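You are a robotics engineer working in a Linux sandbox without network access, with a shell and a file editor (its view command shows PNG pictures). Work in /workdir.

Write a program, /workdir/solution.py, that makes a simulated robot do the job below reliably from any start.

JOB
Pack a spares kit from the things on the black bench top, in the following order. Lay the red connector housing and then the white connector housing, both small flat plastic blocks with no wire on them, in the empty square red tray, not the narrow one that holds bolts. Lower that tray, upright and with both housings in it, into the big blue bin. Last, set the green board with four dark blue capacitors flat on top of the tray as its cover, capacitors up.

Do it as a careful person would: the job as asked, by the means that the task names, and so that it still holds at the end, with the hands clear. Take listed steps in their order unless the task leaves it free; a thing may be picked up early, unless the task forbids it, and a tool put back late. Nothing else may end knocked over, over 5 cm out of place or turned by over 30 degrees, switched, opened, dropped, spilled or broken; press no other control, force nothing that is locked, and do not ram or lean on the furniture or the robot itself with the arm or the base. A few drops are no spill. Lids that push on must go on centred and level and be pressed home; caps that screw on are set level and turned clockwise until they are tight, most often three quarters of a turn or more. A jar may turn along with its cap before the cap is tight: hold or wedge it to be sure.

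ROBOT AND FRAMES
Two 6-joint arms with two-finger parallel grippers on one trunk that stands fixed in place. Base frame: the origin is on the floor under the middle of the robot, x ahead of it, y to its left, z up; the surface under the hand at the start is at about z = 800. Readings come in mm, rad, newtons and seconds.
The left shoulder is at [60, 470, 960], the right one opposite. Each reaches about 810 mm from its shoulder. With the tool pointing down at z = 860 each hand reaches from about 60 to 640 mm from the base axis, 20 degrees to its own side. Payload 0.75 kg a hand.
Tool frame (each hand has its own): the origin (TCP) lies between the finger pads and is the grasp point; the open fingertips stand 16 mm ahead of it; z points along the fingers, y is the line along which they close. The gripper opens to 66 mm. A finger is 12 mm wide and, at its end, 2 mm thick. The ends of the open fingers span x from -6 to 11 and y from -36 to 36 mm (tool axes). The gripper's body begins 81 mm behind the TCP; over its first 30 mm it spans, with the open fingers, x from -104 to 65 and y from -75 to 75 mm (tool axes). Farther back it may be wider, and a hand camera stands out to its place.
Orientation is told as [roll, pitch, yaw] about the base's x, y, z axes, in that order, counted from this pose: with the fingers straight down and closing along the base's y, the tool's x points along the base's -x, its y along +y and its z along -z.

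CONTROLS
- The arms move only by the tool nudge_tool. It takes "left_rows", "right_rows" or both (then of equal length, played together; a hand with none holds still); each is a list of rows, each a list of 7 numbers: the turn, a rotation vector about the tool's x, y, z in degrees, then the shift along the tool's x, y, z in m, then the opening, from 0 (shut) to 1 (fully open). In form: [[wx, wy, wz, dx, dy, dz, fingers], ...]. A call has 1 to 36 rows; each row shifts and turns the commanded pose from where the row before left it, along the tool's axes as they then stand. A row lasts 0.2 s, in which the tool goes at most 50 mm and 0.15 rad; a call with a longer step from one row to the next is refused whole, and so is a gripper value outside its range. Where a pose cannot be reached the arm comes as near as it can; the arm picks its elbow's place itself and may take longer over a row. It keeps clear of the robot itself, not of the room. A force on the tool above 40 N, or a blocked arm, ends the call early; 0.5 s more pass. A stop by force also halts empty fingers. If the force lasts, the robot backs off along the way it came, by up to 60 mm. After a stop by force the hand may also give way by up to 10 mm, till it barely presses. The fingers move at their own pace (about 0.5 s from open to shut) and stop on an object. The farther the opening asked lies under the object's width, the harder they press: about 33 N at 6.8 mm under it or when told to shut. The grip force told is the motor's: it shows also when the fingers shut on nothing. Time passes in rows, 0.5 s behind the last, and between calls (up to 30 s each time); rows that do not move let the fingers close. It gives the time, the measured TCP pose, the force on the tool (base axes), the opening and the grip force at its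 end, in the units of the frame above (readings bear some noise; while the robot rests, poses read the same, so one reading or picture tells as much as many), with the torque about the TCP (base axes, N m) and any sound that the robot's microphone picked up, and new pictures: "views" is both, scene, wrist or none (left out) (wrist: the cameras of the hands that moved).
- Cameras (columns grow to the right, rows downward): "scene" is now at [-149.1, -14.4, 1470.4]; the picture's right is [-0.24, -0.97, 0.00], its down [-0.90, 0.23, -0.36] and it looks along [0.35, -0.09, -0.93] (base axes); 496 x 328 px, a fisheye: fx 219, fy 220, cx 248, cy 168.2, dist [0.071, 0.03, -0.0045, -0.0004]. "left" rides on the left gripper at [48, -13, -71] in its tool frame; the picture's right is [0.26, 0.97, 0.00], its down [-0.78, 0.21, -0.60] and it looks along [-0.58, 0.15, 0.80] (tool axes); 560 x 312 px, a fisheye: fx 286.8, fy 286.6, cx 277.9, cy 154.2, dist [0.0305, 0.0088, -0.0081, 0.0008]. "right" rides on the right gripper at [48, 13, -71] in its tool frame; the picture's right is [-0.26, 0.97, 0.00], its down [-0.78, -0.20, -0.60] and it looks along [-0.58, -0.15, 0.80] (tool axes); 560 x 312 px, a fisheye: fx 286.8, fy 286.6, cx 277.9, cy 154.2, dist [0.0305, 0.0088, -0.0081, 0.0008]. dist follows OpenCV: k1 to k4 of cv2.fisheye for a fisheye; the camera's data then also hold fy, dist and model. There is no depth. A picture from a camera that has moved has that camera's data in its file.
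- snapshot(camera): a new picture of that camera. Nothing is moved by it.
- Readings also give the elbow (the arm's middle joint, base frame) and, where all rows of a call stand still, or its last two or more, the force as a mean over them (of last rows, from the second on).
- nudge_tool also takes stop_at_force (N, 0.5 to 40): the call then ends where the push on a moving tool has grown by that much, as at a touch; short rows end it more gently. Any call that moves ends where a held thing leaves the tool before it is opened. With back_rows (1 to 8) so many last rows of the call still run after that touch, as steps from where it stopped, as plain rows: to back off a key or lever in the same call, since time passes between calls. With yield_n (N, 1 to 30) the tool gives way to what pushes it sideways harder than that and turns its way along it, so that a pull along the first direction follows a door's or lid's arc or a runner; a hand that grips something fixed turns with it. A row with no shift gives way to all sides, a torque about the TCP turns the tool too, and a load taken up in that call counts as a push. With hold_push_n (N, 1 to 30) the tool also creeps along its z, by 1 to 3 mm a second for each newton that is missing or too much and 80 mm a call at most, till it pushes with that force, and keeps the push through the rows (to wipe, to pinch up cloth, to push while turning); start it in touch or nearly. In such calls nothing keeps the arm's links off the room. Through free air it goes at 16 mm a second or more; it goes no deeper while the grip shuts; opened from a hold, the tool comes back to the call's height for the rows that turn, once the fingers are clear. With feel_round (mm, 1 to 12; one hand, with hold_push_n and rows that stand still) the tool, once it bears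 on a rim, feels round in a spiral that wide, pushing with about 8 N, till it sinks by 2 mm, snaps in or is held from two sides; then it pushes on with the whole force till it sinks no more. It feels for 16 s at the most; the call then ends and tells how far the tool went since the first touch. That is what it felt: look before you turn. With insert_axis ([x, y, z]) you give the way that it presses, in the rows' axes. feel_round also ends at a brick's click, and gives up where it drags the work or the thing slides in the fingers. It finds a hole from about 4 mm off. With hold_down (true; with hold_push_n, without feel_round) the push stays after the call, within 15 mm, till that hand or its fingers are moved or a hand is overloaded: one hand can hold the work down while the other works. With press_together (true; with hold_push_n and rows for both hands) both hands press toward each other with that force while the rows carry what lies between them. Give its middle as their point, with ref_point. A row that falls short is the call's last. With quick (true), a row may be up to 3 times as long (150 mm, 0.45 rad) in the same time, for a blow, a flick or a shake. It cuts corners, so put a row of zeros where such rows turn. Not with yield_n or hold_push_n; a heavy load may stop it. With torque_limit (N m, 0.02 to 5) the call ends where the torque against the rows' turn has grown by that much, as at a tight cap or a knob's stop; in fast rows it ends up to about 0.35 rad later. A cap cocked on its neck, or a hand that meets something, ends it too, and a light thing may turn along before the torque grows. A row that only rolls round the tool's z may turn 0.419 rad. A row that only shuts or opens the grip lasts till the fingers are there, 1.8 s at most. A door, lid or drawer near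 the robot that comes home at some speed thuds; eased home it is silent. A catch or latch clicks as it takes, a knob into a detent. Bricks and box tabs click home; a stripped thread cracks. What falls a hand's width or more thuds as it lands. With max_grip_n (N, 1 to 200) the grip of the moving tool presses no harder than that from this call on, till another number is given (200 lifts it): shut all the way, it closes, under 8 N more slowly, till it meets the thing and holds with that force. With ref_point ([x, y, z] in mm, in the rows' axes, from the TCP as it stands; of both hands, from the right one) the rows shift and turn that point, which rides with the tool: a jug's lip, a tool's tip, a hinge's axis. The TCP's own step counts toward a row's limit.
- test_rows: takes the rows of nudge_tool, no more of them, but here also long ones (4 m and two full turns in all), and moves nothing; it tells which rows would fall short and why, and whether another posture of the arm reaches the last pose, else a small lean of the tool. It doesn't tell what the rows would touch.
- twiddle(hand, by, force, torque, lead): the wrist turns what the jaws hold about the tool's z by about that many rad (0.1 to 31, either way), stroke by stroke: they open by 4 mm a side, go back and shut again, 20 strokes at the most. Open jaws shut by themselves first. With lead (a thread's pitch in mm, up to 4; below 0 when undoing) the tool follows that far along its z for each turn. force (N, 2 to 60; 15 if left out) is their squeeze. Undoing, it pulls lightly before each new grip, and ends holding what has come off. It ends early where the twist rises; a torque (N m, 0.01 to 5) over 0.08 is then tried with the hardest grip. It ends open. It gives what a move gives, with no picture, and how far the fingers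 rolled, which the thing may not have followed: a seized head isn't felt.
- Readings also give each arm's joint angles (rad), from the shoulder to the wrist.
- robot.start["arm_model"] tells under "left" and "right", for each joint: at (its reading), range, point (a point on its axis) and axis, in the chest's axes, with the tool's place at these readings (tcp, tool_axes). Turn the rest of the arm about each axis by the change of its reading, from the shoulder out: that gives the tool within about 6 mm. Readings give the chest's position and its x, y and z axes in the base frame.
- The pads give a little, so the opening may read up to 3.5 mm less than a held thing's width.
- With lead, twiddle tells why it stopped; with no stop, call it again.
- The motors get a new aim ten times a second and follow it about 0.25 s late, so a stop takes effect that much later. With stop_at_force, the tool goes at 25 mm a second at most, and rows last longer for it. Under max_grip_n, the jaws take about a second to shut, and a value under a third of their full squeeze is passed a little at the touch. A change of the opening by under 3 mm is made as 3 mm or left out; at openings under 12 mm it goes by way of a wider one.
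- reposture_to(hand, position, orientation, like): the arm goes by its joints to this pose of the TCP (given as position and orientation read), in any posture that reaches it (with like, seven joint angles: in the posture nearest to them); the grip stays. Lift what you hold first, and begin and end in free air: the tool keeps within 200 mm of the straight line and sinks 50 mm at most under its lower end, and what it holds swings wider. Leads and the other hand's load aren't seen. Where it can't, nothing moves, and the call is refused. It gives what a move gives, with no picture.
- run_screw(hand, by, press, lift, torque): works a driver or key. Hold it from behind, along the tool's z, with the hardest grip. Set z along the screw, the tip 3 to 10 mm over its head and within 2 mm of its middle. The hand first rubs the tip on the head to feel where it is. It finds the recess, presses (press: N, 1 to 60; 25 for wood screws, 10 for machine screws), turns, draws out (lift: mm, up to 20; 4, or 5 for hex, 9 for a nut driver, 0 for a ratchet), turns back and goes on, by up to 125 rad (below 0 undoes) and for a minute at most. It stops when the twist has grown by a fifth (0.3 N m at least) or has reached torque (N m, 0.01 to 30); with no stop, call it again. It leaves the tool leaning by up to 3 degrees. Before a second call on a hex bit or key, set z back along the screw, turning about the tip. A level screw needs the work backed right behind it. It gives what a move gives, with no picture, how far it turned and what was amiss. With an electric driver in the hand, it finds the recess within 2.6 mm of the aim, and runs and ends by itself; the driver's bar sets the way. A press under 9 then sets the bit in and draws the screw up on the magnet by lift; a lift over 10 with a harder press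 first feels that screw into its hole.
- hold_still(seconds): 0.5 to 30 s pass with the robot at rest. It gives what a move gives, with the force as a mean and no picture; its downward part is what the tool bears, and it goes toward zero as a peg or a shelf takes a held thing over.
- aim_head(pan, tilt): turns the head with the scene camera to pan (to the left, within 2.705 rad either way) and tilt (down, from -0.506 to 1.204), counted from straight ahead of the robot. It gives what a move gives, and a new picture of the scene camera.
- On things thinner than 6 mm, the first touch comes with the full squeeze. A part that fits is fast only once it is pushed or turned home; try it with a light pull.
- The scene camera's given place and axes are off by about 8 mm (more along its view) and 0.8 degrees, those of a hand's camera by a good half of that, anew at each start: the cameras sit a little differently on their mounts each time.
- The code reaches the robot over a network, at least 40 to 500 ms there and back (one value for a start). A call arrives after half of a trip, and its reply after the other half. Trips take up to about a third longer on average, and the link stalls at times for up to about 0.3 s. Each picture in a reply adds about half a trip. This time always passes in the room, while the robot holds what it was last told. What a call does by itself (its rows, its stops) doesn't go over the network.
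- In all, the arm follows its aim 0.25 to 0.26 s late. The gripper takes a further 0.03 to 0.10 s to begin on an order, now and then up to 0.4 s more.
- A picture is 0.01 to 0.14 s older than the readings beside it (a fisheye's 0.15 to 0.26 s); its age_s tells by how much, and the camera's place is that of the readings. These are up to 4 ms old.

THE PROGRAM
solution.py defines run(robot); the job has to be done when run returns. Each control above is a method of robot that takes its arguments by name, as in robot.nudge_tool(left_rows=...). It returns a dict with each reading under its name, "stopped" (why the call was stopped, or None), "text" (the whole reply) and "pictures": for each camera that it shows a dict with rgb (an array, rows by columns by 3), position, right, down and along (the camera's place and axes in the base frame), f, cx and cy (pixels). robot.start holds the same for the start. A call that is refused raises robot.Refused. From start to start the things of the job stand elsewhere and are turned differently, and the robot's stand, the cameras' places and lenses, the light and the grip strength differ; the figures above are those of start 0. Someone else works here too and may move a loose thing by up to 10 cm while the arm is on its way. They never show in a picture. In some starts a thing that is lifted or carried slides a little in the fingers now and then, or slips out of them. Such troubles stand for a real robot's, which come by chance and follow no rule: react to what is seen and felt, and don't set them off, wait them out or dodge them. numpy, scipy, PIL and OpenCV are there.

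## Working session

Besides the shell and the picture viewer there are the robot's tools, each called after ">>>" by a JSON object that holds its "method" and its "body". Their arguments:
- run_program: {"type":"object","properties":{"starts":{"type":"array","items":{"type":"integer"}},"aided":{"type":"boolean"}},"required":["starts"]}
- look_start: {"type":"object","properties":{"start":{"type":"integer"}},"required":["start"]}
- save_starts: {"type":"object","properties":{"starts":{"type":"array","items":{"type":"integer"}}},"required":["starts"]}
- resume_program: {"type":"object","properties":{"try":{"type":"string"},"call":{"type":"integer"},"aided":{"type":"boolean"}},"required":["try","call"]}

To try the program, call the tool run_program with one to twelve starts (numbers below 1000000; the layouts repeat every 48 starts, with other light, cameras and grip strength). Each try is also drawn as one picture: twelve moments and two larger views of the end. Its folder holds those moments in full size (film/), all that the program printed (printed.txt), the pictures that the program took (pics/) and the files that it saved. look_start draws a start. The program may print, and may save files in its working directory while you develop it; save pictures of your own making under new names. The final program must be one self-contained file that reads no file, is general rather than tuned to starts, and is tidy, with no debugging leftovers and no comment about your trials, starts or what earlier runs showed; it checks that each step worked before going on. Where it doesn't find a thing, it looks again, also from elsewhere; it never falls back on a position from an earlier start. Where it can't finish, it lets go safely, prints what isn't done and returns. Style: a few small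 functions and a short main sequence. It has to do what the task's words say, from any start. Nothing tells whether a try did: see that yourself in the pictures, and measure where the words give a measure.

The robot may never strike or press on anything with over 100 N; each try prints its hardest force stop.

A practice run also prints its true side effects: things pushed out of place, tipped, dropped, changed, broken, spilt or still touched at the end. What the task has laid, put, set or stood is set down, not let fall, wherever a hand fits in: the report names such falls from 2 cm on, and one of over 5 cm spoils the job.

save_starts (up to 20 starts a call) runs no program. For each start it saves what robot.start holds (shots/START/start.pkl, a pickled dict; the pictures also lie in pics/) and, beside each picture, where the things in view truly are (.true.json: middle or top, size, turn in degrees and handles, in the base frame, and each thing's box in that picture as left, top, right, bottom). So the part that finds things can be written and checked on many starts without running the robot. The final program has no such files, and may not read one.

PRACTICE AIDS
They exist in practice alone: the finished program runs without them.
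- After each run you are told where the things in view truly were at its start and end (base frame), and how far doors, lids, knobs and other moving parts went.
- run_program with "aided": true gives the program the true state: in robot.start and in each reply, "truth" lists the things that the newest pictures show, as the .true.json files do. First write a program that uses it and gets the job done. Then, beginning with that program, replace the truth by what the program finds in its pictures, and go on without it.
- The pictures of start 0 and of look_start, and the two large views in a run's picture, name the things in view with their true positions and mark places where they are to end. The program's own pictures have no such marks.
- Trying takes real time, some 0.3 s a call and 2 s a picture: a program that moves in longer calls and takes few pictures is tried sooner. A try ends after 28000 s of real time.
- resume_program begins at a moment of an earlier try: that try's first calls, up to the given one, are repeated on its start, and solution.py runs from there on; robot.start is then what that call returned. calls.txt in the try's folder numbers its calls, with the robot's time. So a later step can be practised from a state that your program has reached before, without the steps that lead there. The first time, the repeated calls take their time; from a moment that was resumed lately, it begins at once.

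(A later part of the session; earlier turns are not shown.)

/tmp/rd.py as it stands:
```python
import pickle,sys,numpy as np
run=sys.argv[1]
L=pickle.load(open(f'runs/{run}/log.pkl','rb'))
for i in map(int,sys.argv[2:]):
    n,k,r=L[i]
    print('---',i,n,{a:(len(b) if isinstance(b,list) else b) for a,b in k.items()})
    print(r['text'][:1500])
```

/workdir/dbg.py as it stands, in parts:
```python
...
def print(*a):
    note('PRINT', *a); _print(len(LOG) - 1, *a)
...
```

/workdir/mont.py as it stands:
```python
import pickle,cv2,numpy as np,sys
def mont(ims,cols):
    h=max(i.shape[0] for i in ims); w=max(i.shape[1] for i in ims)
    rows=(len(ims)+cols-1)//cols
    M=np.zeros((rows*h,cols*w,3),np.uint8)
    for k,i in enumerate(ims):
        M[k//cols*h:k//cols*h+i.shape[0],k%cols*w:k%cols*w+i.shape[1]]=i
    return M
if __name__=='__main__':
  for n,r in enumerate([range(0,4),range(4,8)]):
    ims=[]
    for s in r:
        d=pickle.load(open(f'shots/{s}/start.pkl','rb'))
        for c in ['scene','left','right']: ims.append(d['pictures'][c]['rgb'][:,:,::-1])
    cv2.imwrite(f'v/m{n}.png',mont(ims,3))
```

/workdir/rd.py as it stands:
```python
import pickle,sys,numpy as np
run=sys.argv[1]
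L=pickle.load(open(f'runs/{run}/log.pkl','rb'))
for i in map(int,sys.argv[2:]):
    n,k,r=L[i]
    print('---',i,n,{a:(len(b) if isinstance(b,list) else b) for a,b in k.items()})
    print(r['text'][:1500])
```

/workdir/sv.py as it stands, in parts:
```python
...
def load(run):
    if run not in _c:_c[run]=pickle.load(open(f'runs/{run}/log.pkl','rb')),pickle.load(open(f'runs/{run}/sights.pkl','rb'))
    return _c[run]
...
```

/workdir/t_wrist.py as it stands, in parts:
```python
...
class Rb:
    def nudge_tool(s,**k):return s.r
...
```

```bash
cd /workdir && cat src/f_job.py; cat dbg.py; cat mk.sh
```

```text
# ---------------------------------------------------------------- planning

# effort: how awkward and tight the move is; goal: the pose in which the thing is set down.
Plan = namedtuple("Plan", "effort arm grasp goal")


def loaded_hand(shape, grasp):
    """Points of the hand, open for the release, and of the thing in it, in the tool's frame."""
    load = np.vstack([lattice(*block) for block in shape.blocks])
    return np.vstack([hand_points(grasp.release), apply(inv(grasp.pose), load)])


def effort(bench, arm, tool, points, leaving_out):
    strain = arm.strain(tool)
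    room = bench.room(apply(tool, points), leaving_out) if strain < 1 else 0
    return 3 * strain ** 16 + 6 / room + arm.misgiving(tool) if room > 2 else np.inf


def best_goal(bench, arm, shape, grasp, goals):
    """The easiest of the goals for a thing held in this grasp, as (effort, goal). The less it turns, the better."""
    points, leaving_out = loaded_hand(shape, grasp), (BOARD, TRAY, *HOUSINGS) if shape is BOARD else [shape]
    efforts = [effort(bench, arm, goal @ grasp.pose, points, leaving_out)
               + 0.1 * abs(yaw_of(inv(bench.places[shape]) @ goal)) for goal in goals]
    return min(efforts), goals[np.argmin(efforts)]


def plan_move(bench, shape, place, goals):
    """The easiest way for either hand to take the thing from the place to one of the goals."""
    best = Plan(np.inf, None, None, None)
    for arm, grasp in itertools.product(bench.arms, shape.grasps):
        taking = grasp.cost + effort(bench, arm, place @ grasp.pose, hand_points(grasp.opening), [shape])
        if taking < best.effort:
            setting, goal = best_goal(bench, arm, shape, grasp, goals)
            best = min(best, Plan(taking + setting, arm, grasp, goal), key=lambda plan: plan.effort)
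    return best


def plan_relay(bench, shape, goals):
    """The easiest move to a free spot between the arms from which one of the goals can be reached."""
    body = np.vstack([lattice(*block, step=20) for block in shape.blocks])
    spots = []
    for x, y, heading in itertools.product(range(20, 161, 20), range(-60, 141, 20), headings(8)):
        spot = shift(bench.front + x, y, BENCH) @ heading
        points = apply(spot, body)
        room = min(bench.room(points, [shape]), points[:, 0].min() - bench.front + 30)
        way = max(norm((spot @ shape.grasps[0].pose)[:3, 3] - arm.shoulder) for arm in bench.arms)
        if room > 12:
            spots.append((way + 1500 / room, 50 / room, spot))
    plans = []
    for _, cost, spot in sorted(spots, key=lambda option: option[0])[:30]:
        first = plan_move(bench, shape, bench.places[shape], [spot])
        if first.arm:
            plans.append(first._replace(effort=cost + first.effort + plan_move(bench, shape, spot, goals).effort))
    return min(plans, key=lambda plan: plan.effort, default=Plan(np.inf, None, None, None))


def seats(bench, shape):
    step = STEPS[shape]
    support = bench.places[step.support]
    return [shift(*support[:3, 3]) @ turn(z=yaw_of(support)) @ seat for seat in step.seats]


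# ---------------------------------------------------------------- handling

def holding(arm, grasp):
    return arm.opening == 0 and grasp.gaps[0] < arm.gap < grasp.gaps[1]


def pick(bench, arm, shape, grasp):
    """Hover over the thing until it is seen where expected, then come down and grip it."""
    bench.use(arm)
    arm.opening = grasp.opening
    for _ in range(3):
        expected = bench.places[shape]
        arm.travel(shift(z=grasp.hover) @ expected @ grasp.pose)
        seen = bench.sight(arm, shape, expected)
        if seen is None or apart(seen, expected) > 26 or abs(yaw_of(inv(expected) @ seen)) > 0.3:
            raise Failed(f"the {shape.name} is not where it was")
        if apart(seen @ grasp.pose, expected @ grasp.pose) < 5:
            break
    if arm.lower(seen @ grasp.pose) > 6:
        raise Failed(f"the fingers met something above the {shape.name}")
    arm.grip(0, grasp.force)
    if not holding(arm, grasp):
        raise Failed(f"the fingers missed the {shape.name}")


def carry(bench, arm, shape, grasp, tool):
    """Take the held thing above this pose of the tool, no higher than what is on the way demands."""
    points = loaded_hand(shape, grasp)
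    for top in (TRAY_HEIGHT, BOARD_HEIGHT, BIN_HEIGHT):
        height = BENCH + top + 12 + grasp.pose[2, 3]
        way = arm.route(arm.raised(arm.pose, height), arm.raised(tool, height), 0.4)
        if all(bench.room(apply(pose, points), [shape]) > 10 for pose in way):
            break
    arm.travel(arm.raised(tool, height + SAG), height + SAG)
    if not holding(arm, grasp):
        raise Failed(f"the {shape.name} slipped out of the fingers")


def best_seat(bench, arm, shape, grasp):
    setting, goal = best_goal(bench, arm, shape, grasp, seats(bench, shape))
    if setting == np.inf:
        raise Failed(f"the {shape.name}'s place has gone out of reach")
    return goal


def approach(bench, arm, shape, grasp):
    """Carry the thing over the near rim of what it goes into, until that is seen where expected."""
    landmark = STEPS[shape].landmark
    for _ in range(3):
        tool, expected = best_seat(bench, arm, shape, grasp) @ grasp.pose, bench.places[landmark]
        back = 0.45 * landmark.size[0] * tool[:2, 0] / norm(tool[:2, 0])
        carry(bench, arm, shape, grasp, shift(*back, landmark.size[2]) @ tool)
        held = shape, arm.pose @ inv(grasp.pose)
        # The load hides most of the bin's outline, so the earlier, whole view stands if the colours agree with it.
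        if landmark is BIN and mismatch(arm.view(bench.screens(BIN, held)), BIN, expected) < 0.13:
            return
        seen = bench.sight(arm, landmark, expected, held=held)
        if seen is not None and apart(seen, expected) < 15:
            return
    raise Failed(f"the {landmark.name} is not where it was")


def set_down(bench, arm, shape, grasp, goal, slack):
    """Lower the held thing onto the goal, and let go if it comes to bear within the slack above it."""
    tool = goal @ grasp.pose
    carry(bench, arm, shape, grasp, tool)
    arm.go(shift(z=28) @ tool, pace=0.5)
    if arm.lower(shift(z=-1) @ tool) > slack:
        raise Failed(f"the {shape.name} does not come down")
    arm.grip(grasp.release)
    bench.settle(shape, goal)
    arm.lift(SAFE)


def put_back(bench, arm, shape, grasp):
    """After a mishap: set down what is still in the hand where it was taken, and open the fingers."""
    for _ in range(3):
        if holding(arm, grasp):
            with contextlib.suppress(Failed):
                arm.regain()
                set_down(bench, arm, shape, grasp, bench.places[shape], np.inf)
    arm.grip(max(arm.gap, grasp.release))


def advance(bench, shape):
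    """Put the thing where its step wants it or, if no hand reaches both ends, part of the way."""
    plan = direct = plan_move(bench, shape, bench.find(shape), seats(bench, shape))
    if direct.effort == np.inf:
        plan = plan_relay(bench, shape, seats(bench, shape))
    if plan.effort == np.inf:
        raise Failed(f"no hand can move the {shape.name}")
    _, arm, grasp, goal = plan
    try:
        pick(bench, arm, shape, grasp)
        if plan is direct:
            approach(bench, arm, shape, grasp)
            goal = best_seat(bench, arm, shape, grasp)
        set_down(bench, arm, shape, grasp, goal, 14)
    except (Failed, bench.robot.Refused):
        arm.setbacks.append(arm.pose)
        put_back(bench, arm, shape, grasp)
        raise


# ---------------------------------------------------------------- the job

def pending(bench):
    return [shape for shape in STEPS if not bench.seated(shape)]


def pack(bench):
    """Do the first step that is still open, look at what it did, and so on until none is left."""
    last = None
    for _ in range(18):
        try:
            for arm in bench.arms:
                arm.regain()
            bench.review(last) if last else bench.survey()
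            if not pending(bench):
                return
            last = pending(bench)[0]
            advance(bench, last)
        except (Failed, bench.robot.Refused) as trouble:
            print(f"Trying again: {trouble}.")


def run(robot):
    bench = Bench(robot, [Arm(robot, "left"), Arm(robot, "right")])
    try:
        pack(bench)
    except Lost as trouble:
        print(f"Giving up: {trouble}.")
    for arm in bench.arms:
        with contextlib.suppress(Failed, robot.Refused):
            arm.regain()
            arm.park()
    for shape in pending(bench):
        print(f"Not done: the {shape.name} is not in its place.")

# ---- development harness
import pickle, traceback, time
np.set_printoptions(suppress=True, precision=1, linewidth=170)
LOG = []
NOTES = []
SIGHTS = []
TRUE = {'tray': 'red connector tray', 'bin': 'blue rework bin', 'board': 'capacitor board', 'red housing': 'connector housing', 'white housing': 'connector housing'}
def note(*a):
    NOTES.append('%3d %s' % (len(LOG) - 1, ' '.join(str(x) for x in a)))
_print = print
def print(*a):
    note('PRINT', *a); _print(len(LOG) - 1, *a)
class Logged:
    def __init__(s, robot):
        s.robot = robot; s.start = robot.start; s.Refused = robot.Refused; LOG.append(('start', {}, robot.start))
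    def __getattr__(s, name):
        def call(**k):
            r = getattr(s.robot, name)(**k); LOG.append((name, k, r)); return r
        return call
def truth(name, near=None):
    for n, k, r in LOG[::-1]:
        T = [t for t in r.get('truth', []) if t['name'] == name and 'centre' in t]
        if T:
            return min(T, key=lambda t: 0 if near is None else norm(np.subtract(t['centre'][:2], near[:2])))
FITS = []
_refit = refit
def refit(*a):
    f = _refit(*a); FITS.append(f); return f
_sight = Bench.sight
def sight(s, arm, shape, guess, whole=False, held=None):
    reach, least = (130, 0.3) if whole else (0, 0.15)
    FITS.clear(); tw, rise = arm.twist, arm.rise
    scr = s.screens(shape, held); lvl = s.ground(shape, guess)
    p = _sight(s, arm, shape, guess, whole, held)
    SIGHTS.append(dict(i=len(LOG) - 1, side=arm.side, shape=shape.name, guess=guess, reach=reach, least=least, screens=scr, level=lvl, twist=tw, rise=rise, mount=arm.mount, place=p, held=held and held[0].name, fits=[tuple(f) for f in FITS]))
    t = truth(TRUE[shape.name], (guess if p is None else p)[:3, 3]); b = max(FITS, key=lambda f: f.fitting * (f.visible > least))
    o = 'sight %s %s r%d first %.2f/%.2f best %.2f/%.2f' % (arm.side[0], shape.name[:5], reach, FITS[0].fitting, FITS[0].visible, b.fitting, b.visible)
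    if p is None: o += ' NONE'
    else:
        o += ' at %s yaw %.1f tilt %.1f moved %.1f' % (p[:3, 3], np.degrees(yaw_of(p)), np.degrees(tilt_of(p)), apart(p, guess))
        if t: o += ' err %s %.1f' % (p[:2, 3] - t['centre'][:2], np.degrees(wrap(yaw_of(p) - np.radians(t['yaw']), np.pi / 2)))
    note(o, 'tw', np.degrees(rotvec(arm.twist)), '%.1f' % arm.rise)
    return p
Bench.sight = sight
_lower = Arm.lower
def lower(s, pose):
    n = len(LOG); e0 = (s.pose - pose)[:3, 3]; a = _lower(s, pose)
    note('lower', s.side[0], 'from', e0, 'to', (s.pose - pose)[:3, 3], 'lead', (s.command - s.reading)[:3, 3], 'calls', len(LOG) - n, 'stretch %.0f' % norm(s.span(pose)))
    return a
Arm.lower = lower
_grip = Arm.grip
def grip(s, o, *f):
    _grip(s, o, *f); note('grip', o, 'gap', s.gap, 'force', LOG[-1][2][s.side + '_gripper_force'])
Arm.grip = grip
_pick = pick
def pick(bench, arm, shape, grasp):
    note('PICK', arm.side, shape.name, 'grasp', [i for i, g in enumerate(shape.grasps) if g is grasp], 'lean %.0f' % np.degrees(tilt_of(grasp.pose @ DOWN)), 'open', grasp.opening, 't', LOG[-1][2]['t']); _pick(bench, arm, shape, grasp)
_carry = carry
def carry(bench, arm, shape, grasp, tool):
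    n = len(LOG)
    try: _carry(bench, arm, shape, grasp, tool)
    finally: note('carry underside', [round(r[arm.side + '_position'][2] + arm.rise - grasp.pose[2, 3] - BENCH) for _, _, r in LOG[n:]], 'lead', (arm.command - arm.reading)[:3, 3], 'gap', arm.gap)
_overhang = overhang
def overhang(*a):
    o = _overhang(*a); note('overhang', o); return o
_mismatch = mismatch
def mismatch(*a):
    o = _mismatch(*a); note('mismatch %.2f' % o); return o
_run = run
def run(robot):
    t0 = time.process_time()
    try:
        _run(Logged(robot))
    except Exception:
        note(traceback.format_exc()); _print(traceback.format_exc()[-600:])
    finally:
        note('END t', LOG[-1][2]['t'], 'cpu %.0f' % (time.process_time() - t0))
        pickle.dump(LOG, open('log.pkl', 'wb')); pickle.dump(SIGHTS, open('sights.pkl', 'wb')); open('notes.txt', 'w').write('\n'.join(NOTES) + '\n')
cat src/[a-f]_*.py > lib.py
cat lib.py dbg.py > solution.py
```

```bash
cd /workdir && cat t_hous.py; cat ed.py; cat nt.sh; cat tr.py; cat sv.py; cat summ.py; ls runs | tail -40
```

```text
from sv import *
import glob,sv
np.set_printoptions(suppress=True,precision=1,linewidth=150)
import lib
F=[];_r=lib.refit
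def rf(*a):
    f=_r(*a);F.append(f);return f
lib.refit=rf
A=[]
for pre in sys.argv[1:]:
  for d in sorted(glob.glob('runs/'+pre+'_*')):
    run=d[5:]; sv._c.clear(); L,S=load(run)
    for s in S:
        if 'housing' not in s['shape']: continue
        a,v=rebuild(run,s); sh=SH[s['shape']]
        B=Bench(None,[a]); B.screens=lambda *x:s['screens']; B.ground=lambda *x:s['level']; F.clear()
        p=B.sight(a,sh,s['guess'],whole=bool(s['reach'])); o=s['place']
        if (p is None)!=(o is None) or (p is not None and apart(p,o)>2.5): print(run,s['i'],sh.name,None if o is None else o[:2,3],None if p is None else p[:2,3])
        if p is not None:
            f=[f for f in F if np.allclose(f[0][:3,3],p[:3,3])][0]; A.append((round(f.fitting,2),run[2]+run[9:],s['i'],sh.name[0],s['reach']))
print(len(A),[(float(a[0]),*a[1:]) for a in sorted(A)[:25]])
def sub(f,a,b):
    import glob
    f=glob.glob('/workdir/src/'+f+'_*.py')[0];s=open(f).read()
    assert s.count(a)==1,(f,a,s.count(a))
    open(f,'w').write(s.replace(a,b))
def between(f,a,b,new):
    import glob
    f=glob.glob('/workdir/src/'+f+'_*.py')[0];s=open(f).read()
    i=s.index(a);j=s.index(b,i) if b else len(s)
    open(f,'w').write(s[:i]+new+s[j:])
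awk -v a=$2 -v b=$3 '$1>=a && $1<=b' runs/$1/notes.txt | sed 's/ tw \[.*//; s/  */ /g' | cut -c1-170
import pickle,sys
L=pickle.load(open(f'runs/{sys.argv[1]}/log.pkl','rb'))
a,b=int(sys.argv[2]),int(sys.argv[3]); names=sys.argv[4:]
last=None
for i,(n,k,r) in enumerate(L):
    T=[(t['name'][:5],[round(c) for c in t['centre']],round(t['yaw']),t.get('tilt')) for t in r.get('truth',[]) if 'centre' in t and any(m in t['name'] for m in names)]
    if T!=last and a<=i<=b: print(i,*T)
    last=T
"""sv.py RUN:idx[,idx] ... [z=zoom] [c=cols]: draw the best fit of these sights"""
from lib import *
import pickle,sys
from mont import mont
SH={s.name:s for s in (RED,WHITE,TRAY,BIN,BOARD)}
_c={}
def load(run):
    if run not in _c:_c[run]=pickle.load(open(f'runs/{run}/log.pkl','rb')),pickle.load(open(f'runs/{run}/sights.pkl','rb'))
    return _c[run]
def rebuild(run,s):
    L,_=load(run)
    class R:start=L[0][2]
    a=Arm(R,s['side']);a.twist,a.rise,a.mount=s['twist'],s['rise'],s['mount'];r=L[s['i']][2];a.read(r);a.play=lambda *x,**k:r
    return a,a.view(s['screens'])
def draw(v,shape,pose,zoom=1,crop=None,tag=''):
    im=v.picture['rgb'][:,:,::-1].copy();im[v.clear<.5]=im[v.clear<.5]*.6+(50,50,0)
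    im=cv2.resize(im,None,fx=zoom,fy=zoom,interpolation=cv2.INTER_CUBIC)
    if pose is not None:
        pts,edges,normals,st=match_edges(v,shape,pose,2)
        if len(pts):
            u=v.project(apply(pose,pts));ok=(st>10)&(np.abs(((u-edges)*normals).sum(1))<1.2)
            for p,o in zip(u,ok):cv2.circle(im,tuple(((p+.5)*zoom-.5).round().astype(int)),1 if zoom<3 else 1,(0,255,0) if o else (0,255,255),-1)
        if crop:
            c=((v.project(pose[:3,3])+.5)*zoom).astype(int);im=cv2.getRectSubPix(im,(crop,crop),tuple(map(float,c)))
    cv2.putText(im,tag,(4,14),0,.5,(0,255,255),1);return im
if __name__=='__main__':
    o=dict(a.split('=') for a in sys.argv[1:] if '=' in a);z=float(o.get('z',1));ims=[]
    for a in sys.argv[1:]:
        if '=' in a:continue
        run,idx=a.split(':')
        for i in map(int,idx.split(',')):
            s=[s for s in load(run)[1] if s['i']==i][0];arm,v=rebuild(run,s);b=max(s['fits'],key=lambda f:f[1]*(f[2]>s['least']))
            ims.append(draw(v,SH[s['shape']],b[0],z,int(o.get('crop',0)),f'{run[-6:]} {i} {s["shape"]} {b[1]:.2f}'))
    cv2.imwrite('v/a.png',mont(ims,int(o.get('c',3))))
"""summ.py PREFIX: end state and troubles of aided runs"""
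import pickle,glob,sys,re,numpy as np
for d in sorted(glob.glob('runs/'+sys.argv[1]+'_*'),key=lambda d:int(d.split('start')[1])):
    N=open(d+'/notes.txt').read().split('\n')
    print(d[5:],N[-2].strip(),'|',' '.join(' '.join(l.split()[2:]) for l in N if 'overhang' in l or 'mismatch' in l),'|','; '.join(l.split()[0]+l.split('PRINT')[1].replace('Trying again: ','')[:60] for l in N if 'PRINT' in l),'| NONE',[int(l.split()[0]) for l in N if 'NONE' in l], 'TRACE' if any('Traceback' in l for l in N) else '')
010_start2
010_start3
010_start5
010_start6
010_start7
010_start8
010_start9
011_start10
012_start10
013_start10
014_start10
014_start11
014_start13
014_start14
014_start15
014_start16
014_start17
014_start18
014_start19
014_start7
014_start8
014_start9
015_start10
016_start10
016_start11
016_start16
016_start18
016_start20
016_start21
016_start22
016_start23
017_start22
017_start24
017_start25
017_start26
017_start27
017_start28
017_start29
017_start30
017_start31
```

```bash
cd /workdir && sh nt.sh 017_start28 40 75; python3 rd.py 017_start28 57 58 59 60 61 62 63 64 65 66 | cut -c1-420
```

```text
 41 carry underside [40, 49] lead [ 2.7 1.8 17.2] gap 12.8
 42 sight r tray r0 first 1.00/0.15 best 1.00/0.15 at [356.7 -84.4 800.6] yaw 80.1 tilt 0.1 moved 2.1 err [ 1.7 -6.4] 1.1
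 43 carry underside [59] lead [2. 4.8 6.6] gap 12.8
 47 lower r from [-0.8 -1.8 26.2] to [ 0.8 -0.1 1.4] lead [-0.7 2.2 1.9] calls 3 stretch 483
 48 grip 22 gap 21.8 force 0.1
 51 sight r tray r130 first 1.00/0.91 best 1.00/0.91 at [355.4 -83.2 800. ] yaw 79.5 tilt 0.0 moved 1.8 err [ 0.4 -5.2] 0.5
 52 sight r red h r130 first 1.00/1.00 best 1.00/1.00 at [354. -97.2 801.6] yaw 79.9 tilt 0.0 moved 3.1 err [ 2. -3.2] -0.1
 54 sight r white r130 first 1.00/1.00 best 1.00/1.00 at [ 213.1 -119.3 800. ] yaw 118.7 tilt 0.0 moved 1.1 err [ 2.1 -9.3] 0.7
 54 PICK right white housing grasp [25] lean 24 open 48 t 85.6
 57 sight r white r0 first 1.00/1.00 best 1.00/1.00 at [ 214.8 -116.7 800.8] yaw 117.5 tilt 0.0 moved 3.2 err [ 3.8 -6.7] -0.5
 64 lower r from [-1. -4.6 25.1] to [0.5 1.1 1.5] lead [ 0.9 4.7 -4.9] calls 7 stretch 466
 65 grip 0 gap 0.0 force 23.0
 66 grip 36 gap 36.0 force 0.1
 66 PRINT Trying again: the fingers missed the white housing.
 69 sight r tray r130 first 1.00/0.93 best 1.00/0.93 at [356.6 -82.7 800. ] yaw 79.4 tilt 0.0 moved 1.3 err [ 1.6 -4.7] 0.4
 70 sight r red h r130 first 1.00/1.00 best 1.00/1.00 at [354.9 -97.4 801.7] yaw 79.9 tilt 0.0 moved 0.6 err [ 2.9 -3.4] -0.1
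 71 sight r white r130 first 0.00/0.00 best 0.00/0.00 NONE
 73 sight r white r130 first 0.17/1.00 best 0.17/1.00 NONE
--- 57 nudge_tool {'right_rows': 1, 'views': 'wrist'}
t: 91.3
left_position: [250.7, 400.1, 1045.2]
left_orientation: [0.028, -0.019, -0.103]
left_force: [2.1, -0.7, 0.3]
left_mean force: [2.01, -0.92, -0.33]
left_wrist_torque: [0.03, 0.03, 0.01]
left_finger_gap: 66.0
left_gripper_force: 0.0
left_joint angles: [0.382, -0.525, 0.0, 2.112, -0.031, 1.546, 0.279]
left_elbow: [-31.9, 507.1, 1249.0]
right_position: [219.6, -118.3, 840.7]
right_orientation: [-0.002, 0.466, 0.511]
right_force: [1.9, 2.3, 5.2]
right_mean force: [2.19, 2.74, 5.39]
right_wrist_torque: [-0.41, 0.13, 0.11]
right_finger_gap: 47.9
right_gripper_force: 0.0
right_joint angles: [1.03, 0.562, 0.0, 1.585, 0.225, 1.414, 0.435]
right_elbow: [167.9, -290.1, 1182.0]
right joints allow a turn about the tool's z of: [2.618, -3.491]
chest position: [0.0, 0.2, 960.1]
chest axes: [[1.0, 0.0, 0.0], [0.0, 1.0, 0.0], [0.0, 0.0, 1.0]]
head pan, tilt: [0.002, 0.85]
--- 58 nudge_tool {'right_rows': 2}
t: 92.6
left_position: [250.7, 400.1, 1045.3]
left_orientation: [0.028, -0.019, -0.103]
left_force: [2.1, -0.9, -0.1]
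left_wrist_torque: [0.0, 0.01, 0.04]
left_finger_gap: 66.0
left_gripper_force: 0.0
left_joint angles: [0.382, -0.525, 0.0, 2.112, -0.031, 1.546, 0.279]
left_elbow: [-31.9, 507.1, 1249.0]
right_position: [218.5, -117.4, 828.8]
right_orientation: [-0.005, 0.477, 0.498]
right_force: [-5.3, -11.5, 3.7]
right_wrist_torque: [-0.35, 0.15, 0.23]
right_finger_gap: 47.9
right_gripper_force: 0.1
right_joint angles: [1.03, 0.588, 0.0, 1.585, 0.234, 1.395, 0.44]
right_elbow: [171.0, -285.1, 1176.2]
right joints allow a turn about the tool's z of: [2.618, -3.491]
chest position: [0.0, 0.2, 960.1]
chest axes: [[1.0, 0.0, 0.0], [0.0, 1.0, 0.0], [0.0, 0.0, 1.0]]
head pan, tilt: [0.002, 0.85]
--- 59 nudge_tool {'right_rows': 2}
t: 93.7
left_position: [250.7, 400.1, 1045.3]
left_orientation: [0.028, -0.019, -0.103]
left_force: [2.2, -2.1, 0.1]
left_wrist_torque: [0.0, 0.0, 0.05]
left_finger_gap: 66.0
left_gripper_force: 0.1
left_joint angles: [0.382, -0.525, 0.0, 2.112, -0.031, 1.546, 0.279]
left_elbow: [-31.9, 507.1, 1249.0]
right_position: [220.6, -113.7, 819.3]
right_orientation: [-0.007, 0.478, 0.494]
right_force: [-7.0, -12.5, 3.4]
right_wrist_torque: [-0.43, 0.21, 0.18]
right_finger_gap: 47.9
right_gripper_force: 0.0
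right_joint angles: [1.03, 0.62, 0.0, 1.566, 0.236, 1.384, 0.44]
right_elbow: [175.0, -279.1, 1170.0]
right joints allow a turn about the tool's z of: [2.618, -3.491]
chest position: [0.0, 0.2, 960.1]
chest axes: [[1.0, 0.0, 0.0], [0.0, 1.0, 0.0], [0.0, 0.0, 1.0]]
head pan, tilt: [0.002, 0.85]
--- 60 nudge_tool {'right_rows': 1}
t: 94.5
left_position: [250.7, 400.1, 1045.3]
left_orientation: [0.028, -0.019, -0.103]
left_force: [2.0, -0.6, -0.6]
left_wrist_torque: [0.0, -0.02, 0.02]
left_finger_gap: 66.0
left_gripper_force: 0.1
left_joint angles: [0.382, -0.525, 0.0, 2.112, -0.031, 1.546, 0.279]
left_elbow: [-31.9, 507.1, 1249.0]
right_position: [220.9, -113.1, 817.4]
right_orientation: [-0.007, 0.476, 0.496]
right_force: [-5.1, -9.7, 7.3]
right_wrist_torque: [-0.36, 0.27, 0.18]
right_finger_gap: 47.7
right_gripper_force: 0.0
right_joint angles: [1.03, 0.625, 0.0, 1.564, 0.236, 1.381, 0.436]
right_elbow: [175.0, -277.8, 1168.0]
right joints allow a turn about the tool's z of: [2.618, -3.491]
chest position: [0.0, 0.2, 960.1]
chest axes: [[1.0, 0.0, 0.0], [0.0, 1.0, 0.0], [0.0, 0.0, 1.0]]
head pan, tilt: [0.002, 0.85]
--- 61 nudge_tool {'right_rows': 1}
t: 95.4
left_position: [250.7, 400.1, 1045.3]
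left_orientation: [0.028, -0.019, -0.103]
left_force: [2.3, -1.3, -0.3]
left_wrist_torque: [0.0, -0.03, 0.02]
left_finger_gap: 66.0
left_gripper_force: 0.1
left_joint angles: [0.382, -0.525, 0.0, 2.112, -0.031, 1.546, 0.279]
left_elbow: [-31.9, 507.1, 1249.0]
right_position: [220.9, -113.0, 817.3]
right_orientation: [-0.004, 0.476, 0.499]
right_force: [-2.4, -7.8, 10.1]
right_wrist_torque: [-0.36, 0.32, 0.18]
right_finger_gap: 47.4
right_gripper_force: 0.1
right_joint angles: [1.03, 0.625, 0.0, 1.564, 0.236, 1.381, 0.433]
right_elbow: [175.0, -277.8, 1168.0]
right joints allow a turn about the tool's z of: [2.618, -3.491]
chest position: [-0.1, 0.1, 960.1]
chest axes: [[1.0, 0.0, 0.0001], [0.0, 1.0, 0.0001], [-0.0001, -0.0001, 1.0]]
head pan, tilt: [0.002, 0.85]
--- 62 nudge_tool {'right_rows': 1}
t: 96.3
left_position: [250.7, 400.1, 1045.3]
left_orientation: [0.028, -0.019, -0.103]
left_force: [2.5, -1.5, 0.2]
left_wrist_torque: [0.0, 0.01, 0.02]
left_finger_gap: 66.0
left_gripper_force: 0.1
left_joint angles: [0.382, -0.525, 0.0, 2.112, -0.031, 1.546, 0.279]
left_elbow: [-31.9, 507.1, 1249.0]
right_position: [221.0, -112.9, 817.3]
right_orientation: [-0.003, 0.477, 0.503]
right_force: [-3.1, -8.8, 11.5]
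right_wrist_torque: [-0.33, 0.32, 0.19]
right_finger_gap: 47.2
right_gripper_force: 0.3
right_joint angles: [1.03, 0.625, 0.0, 1.564, 0.236, 1.381, 0.431]
right_elbow: [175.0, -277.8, 1168.0]
right joints allow a turn about the tool's z of: [2.618, -3.491]
chest position: [-0.1, 0.1, 960.1]
chest axes: [[1.0, 0.0, 0.0001], [0.0, 1.0, 0.0001], [-0.0001, -0.0001, 1.0]]
head pan, tilt: [0.002, 0.85]
--- 63 nudge_tool {'right_rows': 1}
t: 97.2
left_position: [250.7, 400.1, 1045.3]
left_orientation: [0.028, -0.019, -0.103]
left_force: [2.3, -1.2, 1.0]
left_wrist_torque: [0.02, -0.03, -0.02]
left_finger_gap: 66.0
left_gripper_force: 0.1
left_joint angles: [0.382, -0.525, 0.0, 2.112, -0.031, 1.546, 0.279]
left_elbow: [-31.9, 507.1, 1249.0]
right_position: [221.0, -112.8, 817.2]
right_orientation: [-0.002, 0.477, 0.505]
right_force: [-6.0, -15.0, 14.2]
right_wrist_torque: [-0.17, 0.3, 0.21]
right_finger_gap: 47.1
right_gripper_force: 0.1
right_joint angles: [1.03, 0.625, 0.0, 1.562, 0.236, 1.379, 0.429]
right_elbow: [175.0, -277.8, 1168.0]
right joints allow a turn about the tool's z of: [2.618, -3.491]
chest position: [-0.1, 0.1, 960.1]
chest axes: [[1.0, 0.0, 0.0001], [0.0, 1.0, 0.0001], [-0.0001, -0.0001, 1.0]]
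head pan, tilt: [0.002, 0.85]
--- 64 nudge_tool {'right_rows': 1}
t: 98.2
left_position: [250.7, 400.1, 1045.4]
left_orientation: [0.028, -0.019, -0.103]
left_force: [2.2, -1.9, -0.9]
left_wrist_torque: [0.04, 0.0, 0.0]
left_finger_gap: 66.0
left_gripper_force: 0.0
left_joint angles: [0.382, -0.527, 0.0, 2.112, -0.031, 1.546, 0.279]
left_elbow: [-31.9, 507.1, 1249.0]
right_position: [221.1, -112.6, 817.1]
right_orientation: [0.002, 0.477, 0.511]
right_force: [-9.4, -20.3, 18.6]
right_wrist_torque: [0.13, 0.16, 0.19]
right_finger_gap: 46.8
right_gripper_force: 0.1
right_joint angles: [1.03, 0.627, 0.0, 1.562, 0.236, 1.379, 0.422]
right_elbow: [175.0, -277.8, 1168.0]
right joints allow a turn about the tool's z of: [2.618, -3.491]
chest position: [-0.1, 0.1, 960.1]
chest axes: [[1.0, 0.0, 0.0002], [0.0, 1.0, 0.0002], [-0.0002, -0.0002, 1.0]]
head pan, tilt: [0.002, 0.85]
--- 65 nudge_tool {'right_rows': 2, 'max_grip_n': 200}
t: 99.8
left_position: [250.6, 400.1, 1045.4]
left_orientation: [0.028, -0.019, -0.103]
left_force: [2.5, -0.2, 0.2]
left_mean force: [1.61, -0.78, -0.35]
left_wrist_torque: [-0.01, 0.0, 0.02]
left_finger_gap: 66.0
left_gripper_force: 0.1
left_joint angles: [0.382, -0.527, 0.0, 2.112, -0.031, 1.546, 0.279]
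left_elbow: [-31.9, 507.1, 1249.0]
right_position: [216.6, -106.1, 816.9]
right_orientation: [0.017, 0.473, 0.505]
right_force: [-7.1, -6.9, 15.3]
right_mean force: [-7.77, -9.19, 15.91]
right_wrist_torque: [0.1, 0.0, -0.01]
right_finger_gap: 0.0
right_gripper_force: 23.0
right_joint angles: [1.038, 0.63, 0.0, 1.555, 0.255, 1.37, 0.435]
right_elbow: [174.1, -275.9, 1167.1]
right joints allow a turn about the tool's z of: [2.618, -3.491]
chest position: [-0.2, 0.2, 960.1]
chest axes: [[1.0, 0.0, 0.0002], [0.0, 1.0, 0.0], [-0.0002, 0.0, 1.0]]
head pan, tilt: [0.002, 0.85]
--- 66 nudge_tool {'right_rows': 2, 'max_grip_n': 200}
t: 102.0
left_position: [250.6, 400.1, 1045.4]
left_orientation: [0.028, -0.019, -0.103]
left_force: [1.1, -1.1, -0.6]
left_mean force: [1.31, -0.76, -0.23]
left_wrist_torque: [0.01, -0.01, 0.04]
left_finger_gap: 66.0
left_gripper_force: 0.1
left_joint angles: [0.382, -0.527, 0.0, 2.112, -0.031, 1.546, 0.279]
left_elbow: [-31.9, 507.1, 1249.0]
right_position: [216.4, -105.9, 817.0]
right_orientation: [0.018, 0.473, 0.506]
right_force: [-4.0, -5.0, -0.1]
right_mean force: [-3.08, -5.11, -0.54]
right_wrist_torque: [0.23, -0.24, -0.04]
right_finger_gap: 36.0
right_gripper_force: 0.1
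right_joint angles: [1.04, 0.63, 0.0, 1.555, 0.255, 1.372, 0.433]
right_elbow: [174.1, -275.9, 1167.1]
right joints allow a turn about the tool's z of: [2.618, -3.491]
chest position: [0.0, 0.2, 960.1]
chest axes: [[1.0, 0.0, 0.0], [0.0, 1.0, 0.0], [0.0, 0.0, 1.0]]
head pan, tilt: [0.002, 0.85]
```

```bash
cd /workdir && python3 tr.py 017_start28 52 80 housing; python3 - <<'E'
import pickle
L=pickle.load(open('runs/017_start28/log.pkl','rb'))
for i in (57,64,65,66):
    print(i,[ (t) for t in L[i][2].get('truth',[]) if 'housing' in t['name']])
    print([l for l in L[i][2]['text'].split('\n') if 'ound' in l or 'stop' in l])
E
python3 sv.py 017_start28:57 z=2 c=1; ls runs/017_start28 runs/017_start28/film; sed -n 55,68p runs/017_start28/calls.txt | cut -c1-200
```

```text
65 ('conne', [352, -94, 808], -100, 0) ('conne', [264, 248, 807], -73, 90)
57 [{'name': 'connector housing', 'centre': [352.0, -94.0, 808.0], 'size': [28.0, 14.0, 9.0], 'yaw': -100.0, 'tilt': 0, 'foot_top_z': [804.0, 813.0]}, {'name': 'connector housing', 'centre': [211.0, -110.0, 804.0], 'size': [28.0, 14.0, 9.0], 'yaw': 118.0, 'tilt': 0, 'foot_top_z': [800.0, 809.0]}]
[]
64 [{'name': 'connector housing', 'centre': [352.0, -94.0, 808.0], 'size': [28.0, 14.0, 9.0], 'yaw': -100.0, 'tilt': 0, 'foot_top_z': [804.0, 813.0]}, {'name': 'connector housing', 'centre': [211.0, -110.0, 804.0], 'size': [28.0, 14.0, 9.0], 'yaw': 118.0, 'tilt': 0, 'foot_top_z': [800.0, 809.0]}]
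[]
65 [{'name': 'connector housing', 'centre': [352.0, -94.0, 808.0], 'size': [28.0, 14.0, 9.0], 'yaw': -100.0, 'tilt': 0, 'foot_top_z': [804.0, 813.0]}, {'name': 'connector housing', 'centre': [264.0, 248.0, 807.0], 'size': [28.0, 14.0, 9.0], 'yaw': -73.0, 'tilt': 90, 'foot_top_z': [800.0, 814.0]}]
[]
66 [{'name': 'connector housing', 'centre': [352.0, -94.0, 808.0], 'size': [28.0, 14.0, 9.0], 'yaw': -100.0, 'tilt': 0, 'foot_top_z': [804.0, 813.0]}, {'name': 'connector housing', 'centre': [264.0, 248.0, 807.0], 'size': [28.0, 14.0, 9.0], 'yaw': -73.0, 'tilt': 90, 'foot_top_z': [800.0, 814.0]}]
[]
runs/017_start28:
calls.txt
film
film.png
log.pkl
notes.txt
pics
printed.txt
sights.pkl
solution.py

runs/017_start28/film:
00_0s.png
01_18s.png
02_41s.png
03_59s.png
04_81s.png
05_100s.png
06_129s.png
07_155s.png
08_197s.png
09_235s.png
10_291s.png
11_328s.png
55 88.5 s nudge_tool
56 90.4 s nudge_tool
57 91.3 s nudge_tool
58 92.6 s nudge_tool
59 93.7 s nudge_tool
60 94.5 s nudge_tool
61 95.4 s nudge_tool
62 96.3 s nudge_tool
63 97.2 s nudge_tool
64 98.2 s nudge_tool
65 99.8 s nudge_tool
66 102.0 s nudge_tool
67 104.2 s nudge_tool
68 106.3 s nudge_tool
```

View /workdir/v/a.png

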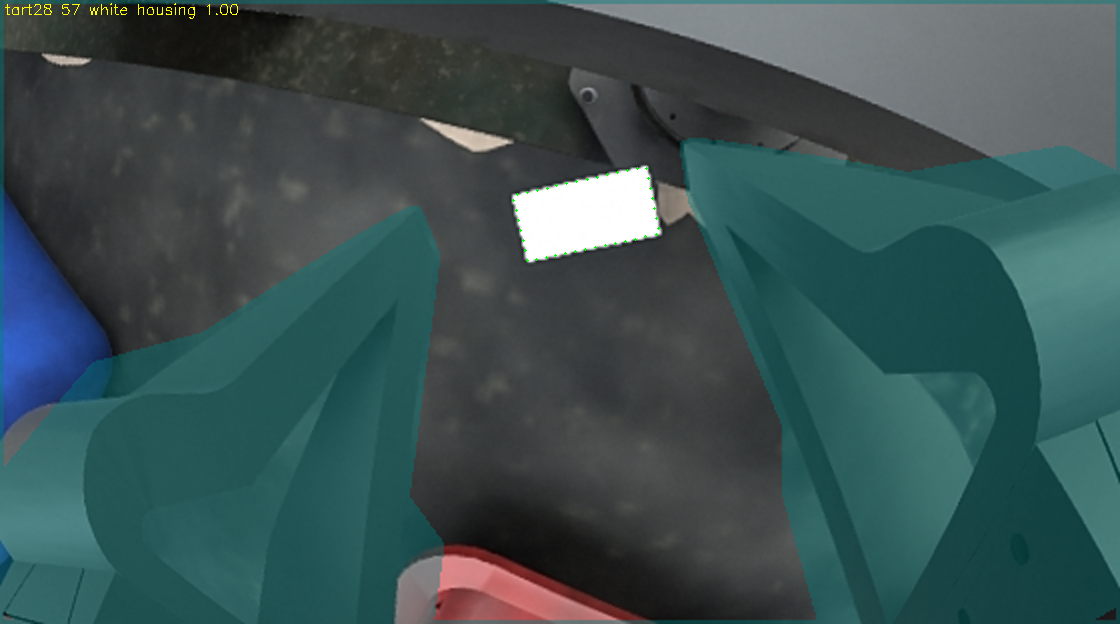

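```bash
cd /workdir && sh nt.sh 017_start29 86 101; cat mkex.py; python3 - <<'E'
import pickle,numpy as np
np.set_printoptions(suppress=True,precision=2,linewidth=150)
L=pickle.load(open('runs/017_start29/log.pkl','rb'))
for i in range(94,100):
    n,k,r=L[i]; s='left' if 'left_rows' in k else 'right'
    print(i,n,{a:b for a,b in k.items() if 'rows' not in a},len(k[s+'_rows']),r['t'],r[s+'_position'],r[s+'_orientation'],r[s+'_finger_gap'],r[s+'_gripper_force'],r['stopped'])
    print([(t['centre'],t['yaw'],t['tilt']) for t in r.get('truth',[]) if t['name']=='red connector tray'])
    if i in(97,98): a=np.array(k[s+'_rows']); a[:,3:6]*=1000; print(a)
E
grep -l "left the\|slipped" runs/01[4-7]_*/notes.txt | while read f; do echo $f; grep "PRINT" $f | cut -c1-170; done
```

```text
 87 sight r tray r130 first 1.00/0.94 best 1.00/0.94 at [ 419.3 -116.1 800. ] yaw 8.3 tilt 0.0 moved 1.0 err [-0.7 -0.1] 1.3
 87 PICK right tray grasp [35] lean 21 open 26 t 129.1
 90 sight r tray r0 first 1.00/0.55 best 1.00/0.55 at [ 420.4 -115.6 798.8] yaw 7.9 tilt 0.3 moved 1.2 err [0.4 0.4] 0.9
 95 lower r from [-1.2 -2. 38.7] to [ 0.6 1.5 -0.4] lead [0.7 1. 1.2] calls 5 stretch 418
 96 grip 0 gap 2.4 force 14.0
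 98 carry underside [102, 112] lead [0. 0. 0.] gap 0.0
 99 grip 24 gap 24.0 force 0.1
 99 PRINT Trying again: the right arm stopped short: stopped in row 10 (right hand): the held thing left the tool; the commanded pose is now the measured one.
import pickle,sys
L=pickle.load(open('/workdir/runs/010_start10/log.pkl','rb'))
rows=L[155][1]['right_rows']
open('/workdir/solution.py','w').write('''
ROWS=%r
def show(r):
    print(r['t'],r['right_position'][2],r['right_finger_gap'],r['right_gripper_force'],r['stopped'],'thud' in r['text'],[(t['centre'],t['tilt']) for t in r['truth'] if t['name'] in('connector housing','red connector tray') and 'centre' in t])
def run(robot):
    show(robot.nudge_tool(right_rows=[[0]*7]*2,views='wrist',max_grip_n=%s))
    for rows in %s:
        show(robot.nudge_tool(right_rows=rows,views='wrist'))
'''%(rows,sys.argv[1],{'one':'[ROWS,[[0]*7]*5]','each':'[[r] for r in ROWS]+[[[0]*7]*3]'}[sys.argv[2]]))
94 nudge_tool {} 1 138.1 [369.6, -120.8, 824.1] [-0.36, 0.017, 1.686] 25.7 0.0 None
runs/014_start13/notes.txt
171 PRINT Trying again: the right arm stopped short: stopped in row 7 (right hand): the held thing left the tool; the commanded pose is now the measured one.
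runs/014_start17/notes.txt
130 PRINT Trying again: the left arm stopped short: stopped in row 19 (left hand): the held thing left the tool; the commanded pose is now the measured one.
156 PRINT Trying again: the board is not where it was.
216 PRINT Trying again: the right arm stopped short: stopped in row 7 (right hand): the held thing left the tool; the commanded pose is now the measured one.
runs/014_start9/notes.txt
168 PRINT Trying again: the board is not where it was.
232 PRINT Trying again: the right arm stopped short: stopped in row 7 (right hand): the held thing left the tool; the commanded pose is now the measured one.
runs/016_start11/notes.txt
135 PRINT Trying again: the right arm stopped short: stopped in row 1 (right hand): the held thing left the tool; the commanded pose is now the measured one.
273 PRINT Trying again: the left arm stopped short: stopped in row 7 (left hand): the held thing left the tool; the commanded pose is now the measured one.
302 PRINT Trying again: the left arm stopped short: stopped in row 3 (left hand): the held thing left the tool; the commanded pose is now the measured one.
323 PRINT Trying again: the board is not where it was.
runs/016_start22/notes.txt
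 36 PRINT The right hand's yaw is taken as read.
204 PRINT Trying again: the right arm stopped short: stopped in row 4 (right hand): the held thing left the tool; the commanded pose is now the measured one.
runs/017_start29/notes.txt
 99 PRINT Trying again: the right arm stopped short: stopped in row 10 (right hand): the held thing left the tool; the commanded pose is now the measured one.
152 PRINT Giving up: the red housing is not to be found.
153 PRINT Not done: the red housing is not in its place.
153 PRINT Not done: the tray is not in its place.
153 PRINT Not done: the board is not in its place.Traceback (most recent call last):
  File "<stdin>", line 7, in <module>
KeyError: 'centre'
```

```bash
cd /workdir && python3 - <<'E'
import pickle,numpy as np
np.set_printoptions(suppress=True,precision=2,linewidth=150)
L=pickle.load(open('runs/017_start29/log.pkl','rb'))
for i in range(95,100):
    n,k,r=L[i]; s='left' if 'left_rows' in k else 'right'
    print(i,n,{a:b for a,b in k.items() if 'rows' not in a},len(k[s+'_rows']),r['t'],r[s+'_position'],r[s+'_orientation'],r[s+'_finger_gap'],r[s+'_gripper_force'],r['stopped'])
    print([(t['centre'],t['yaw'],t['tilt']) for t in r.get('truth',[]) if t['name']=='red connector tray' and 'centre' in t])
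    if i in(98,): a=np.array(k[s+'_rows']); a[:,3:6]*=1000; print(a)
R=[L[i][1]['right_rows'] for i in (97,98)]
open('solution.py','w').write('''
R=%r
def show(r):
    print(r['t'],r['right_position'],r['right_finger_gap'],r['right_gripper_force'],r['stopped'],'thud' in r['text'],[(t['centre'],t['tilt']) for t in r['truth'] if t['name'] in('red connector tray',) and 'centre' in t])
def run(robot):
    show(robot.nudge_tool(right_rows=[[0]*7]*2,views='wrist',max_grip_n=200))
    for rows in R+[[[0]*7]*5]:
        show(robot.nudge_tool(right_rows=rows,views='wrist'))
'''%(R,))
E
```

```text
95 nudge_tool {} 1 138.9 [369.2, -121.2, 822.0] [-0.36, 0.017, 1.689] 25.7 0.2 None
[([420.0, -116.0, 811.0], 7.0, 0)]
96 nudge_tool {'max_grip_n': 12} 2 141.8 [369.9, -121.4, 821.0] [-0.363, 0.017, 1.688] 2.4 14.0 None
[([419.0, -116.0, 812.0], 7.0, 1)]
97 nudge_tool {} 7 143.8 [369.7, -121.0, 925.3] [-0.33, 0.046, 1.684] 2.4 13.8 None
[([419.0, -116.0, 914.0], 7.0, 2)]
98 nudge_tool {} 21 146.8 [375.3, -236.4, 935.6] [-0.368, 0.039, 0.927] 0.0 14.9 stopped in row 10 (right hand): the held thing left the tool; the commanded pose is now the measured one
[([481.0, -178.0, 811.0], -44.0, 180)]
[[ -0.     0.21   0.54   1.68  -0.1    0.06   0.  ]
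 [ -0.01   0.62   1.61   4.99  -0.32   0.17   0.  ]
 [ -0.02   1.03   2.64   8.17  -0.62   0.31   0.  ]
 [ -0.02   1.41   3.63  11.14  -1.09   0.53   0.  ]
 [ -0.03   1.76   4.54  13.78  -1.8    0.83   0.  ]
 [ -0.03   2.08   5.37  15.97  -2.77   1.23   0.  ]
 [ -0.04   2.36   6.08  17.61  -3.98   1.71   0.  ]
 [ -0.04   2.59   6.67  18.6   -5.35   2.26   0.  ]
 [ -0.04   2.76   7.13  18.87  -6.78   2.82   0.  ]
 [ -0.04   2.88   7.43  18.42  -8.11   3.34   0.  ]
 [ -0.03   2.93   7.57  17.3   -9.21   3.76   0.  ]
 [ -0.03   2.92   7.54  15.63  -9.95   4.03   0.  ]
 [ -0.03   2.84   7.34  13.57 -10.23   4.12   0.  ]
 [ -0.02   2.69   6.97  11.33 -10.03   4.03   0.  ]
 [ -0.02   2.48   6.43   9.07  -9.38   3.75   0.  ]
 [ -0.02   2.21   5.74   6.97  -8.36   3.33   0.  ]
 [ -0.01   1.89   4.9    5.11  -7.06   2.81   0.  ]
 [ -0.01   1.52   3.95   3.55  -5.58   2.22   0.  ]
 [ -0.01   1.11   2.89   2.28  -4.02   1.59   0.  ]
 [ -0.     0.68   1.76   1.25  -2.42   0.96   0.  ]
 [ -0.     0.23   0.59   0.39  -0.81   0.32   0.  ]]
99 nudge_tool {'max_grip_n': 200} 2 147.9 [374.2, -236.1, 935.2] [-0.361, 0.038, 0.925] 24.0 0.1 None
[([481.0, -178.0, 811.0], -44.0, 180)]
```

>>> {"method": "resume_program", "body": {"try": "017_start29", "call": 95, "aided": true}}

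```text
start 29: the program ran to its end; ended at 148 s after 4 calls; force stops 0; side effects: housing tray is still touched; picture: runs/018_start29/film.png
truly, at the start (base frame, mm): connector housing middle [376.0, 68.0, 804.0], turned 73.0 degrees; red connector tray top [420.0, -116.0, 803.0], turned 7.0 degrees; connector housing middle [312.0, -48.0, 804.0], turned -134.0 degrees; red connector tray middle [420.0, -116.0, 811.0], turned 7.0 degrees; blue rework bin middle [420.0, -396.0, 840.0], turned -12.0 degrees; capacitor board middle [256.0, 148.0, 825.0], turned 178.0 degrees; brass nut middle [540.0, 230.0, 807.0], turned -80.0 degrees; hex bolt middle [560.0, 225.0, 808.0], turned -74.0 degrees; hex bolt middle [545.0, 245.0, 808.0], turned -109.0 degrees; spade terminal middle [608.0, 162.0, 803.0], turned 134.0 degrees; red bolt tray middle [569.0, 238.0, 811.0], turned -91.0 degrees
truly, at the end (base frame, mm): connector housing middle [490.0, -248.0, 804.0], turned 74.0 degrees; red connector tray top [314.0, -413.0, 912.0], turned -101.0 degrees; connector housing middle [674.0, -144.0, 804.0], turned -80.0 degrees; red connector tray middle [314.0, -413.0, 920.0], turned -101.0 degrees; blue rework bin middle [420.0, -396.0, 840.0], turned -12.0 degrees; capacitor board middle [256.0, 148.0, 825.0], turned 178.0 degrees; first spare panel lamp wire connector middle [260.0, -688.0, 1009.0], turned -117.0 degrees; bare chassis breaker toggle middle [435.0, -701.0, 838.0], turned to -25.0 degrees (shut -25.0, open 25.0); first spare panel lamp twisted wires middle [257.0, -722.0, 1002.0]; bare chassis fan rotor middle [434.0, -726.0, 923.0], turned to -0.0 degrees (shut 0.0, open 360.0); first spare panel arc force wire connector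 middle [278.0, -735.0, 1054.0], turned -136.0 degrees; first spare panel arc force twisted wires middle [265.0, -749.0, 1018.0]; right pallet stop middle [708.0, -367.0, 800.0], turned to -0.0 degrees (shut 0.0, open 175.0); brass nut middle [540.0, 230.0, 807.0], turned -80.0 degrees; first spare panel current twisted wires middle [231.0, -766.0, 1015.0]; brass nut middle [569.0, 253.0, 807.0], turned 172.0 degrees
truly, parts that move: bare chassis fan rotor turns from 0 (shut) to 360 (open) degrees: -0 at the start, -0 to -0 on the way, -0 at the end; bare chassis breaker toggle turns from -25 (shut) to 25 (open) degrees: -25 at the start, -25 to -25 on the way, -25 at the end; driver bit slides from 0 (shut) to 3 (open) mm: 0 at the start, 0 to 0 on the way, 0 at the end; current knob turns from -135 (shut) to 135 (open) degrees: 0 at the start, 0 to 0 on the way, 0 at the end; right pallet stop turns from 0 (shut) to 175 (open) degrees: -0 at the start, -0 to -0 on the way, -0 at the end; driver direction switch turns from 0 (shut) to 90 (open) degrees: 0 at the start, 0 to 0 on the way, 0 at the end
140.0 [369.5, -121.4, 821.7] 1.9 33.1 None False [([419.0, -116.0, 812.0], 1)]
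142.0 [370.1, -121.2, 924.8] 1.9 32.7 None False [([420.0, -116.0, 914.0], 2)]
146.8 [327.8, -360.5, 939.8] 1.9 33.2 None True [([314.0, -413.0, 920.0], 2)]
148.4 [327.5, -360.7, 939.8] 1.9 32.8 None False [([314.0, -413.0, 920.0], 1)]
```

```bash
cd /workdir && ls runs/018_start29 runs/018_start29/pics runs/018_start29/film; python3 - <<'E'
import cv2,glob
from mont import mont
f=sorted(glob.glob('runs/018_start29/film/*.png'))
print(f)
ims=[cv2.imread(x) for x in f[-4:]]
print(ims[0].shape)
cv2.imwrite('v/a.png',mont(ims,2))
E
```

```text
runs/018_start29:
calls.txt
film
film.png
pics
printed.txt
solution.py

runs/018_start29/film:
00_0s.png
01_15s.png
02_27s.png
03_40s.png
04_53s.png
05_67s.png
06_85s.png
07_96s.png
08_108s.png
09_120s.png
10_134s.png
11_148s.png

runs/018_start29/pics:
118_right.json
118_right.png
119_right.json
119_right.png
121_right.json
121_right.png
122_right.json
122_right.png
['runs/018_start29/film/00_0s.png', 'runs/018_start29/film/01_15s.png', 'runs/018_start29/film/02_27s.png', 'runs/018_start29/film/03_40s.png', 'runs/018_start29/film/04_53s.png', 'runs/018_start29/film/05_67s.png', 'runs/018_start29/film/06_85s.png', 'runs/018_start29/film/07_96s.png', 'runs/018_start29/film/08_108s.png', 'runs/018_start29/film/09_120s.png', 'runs/018_start29/film/10_134s.png', 'runs/018_start29/film/11_148s.png']
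(400, 640, 3)
```

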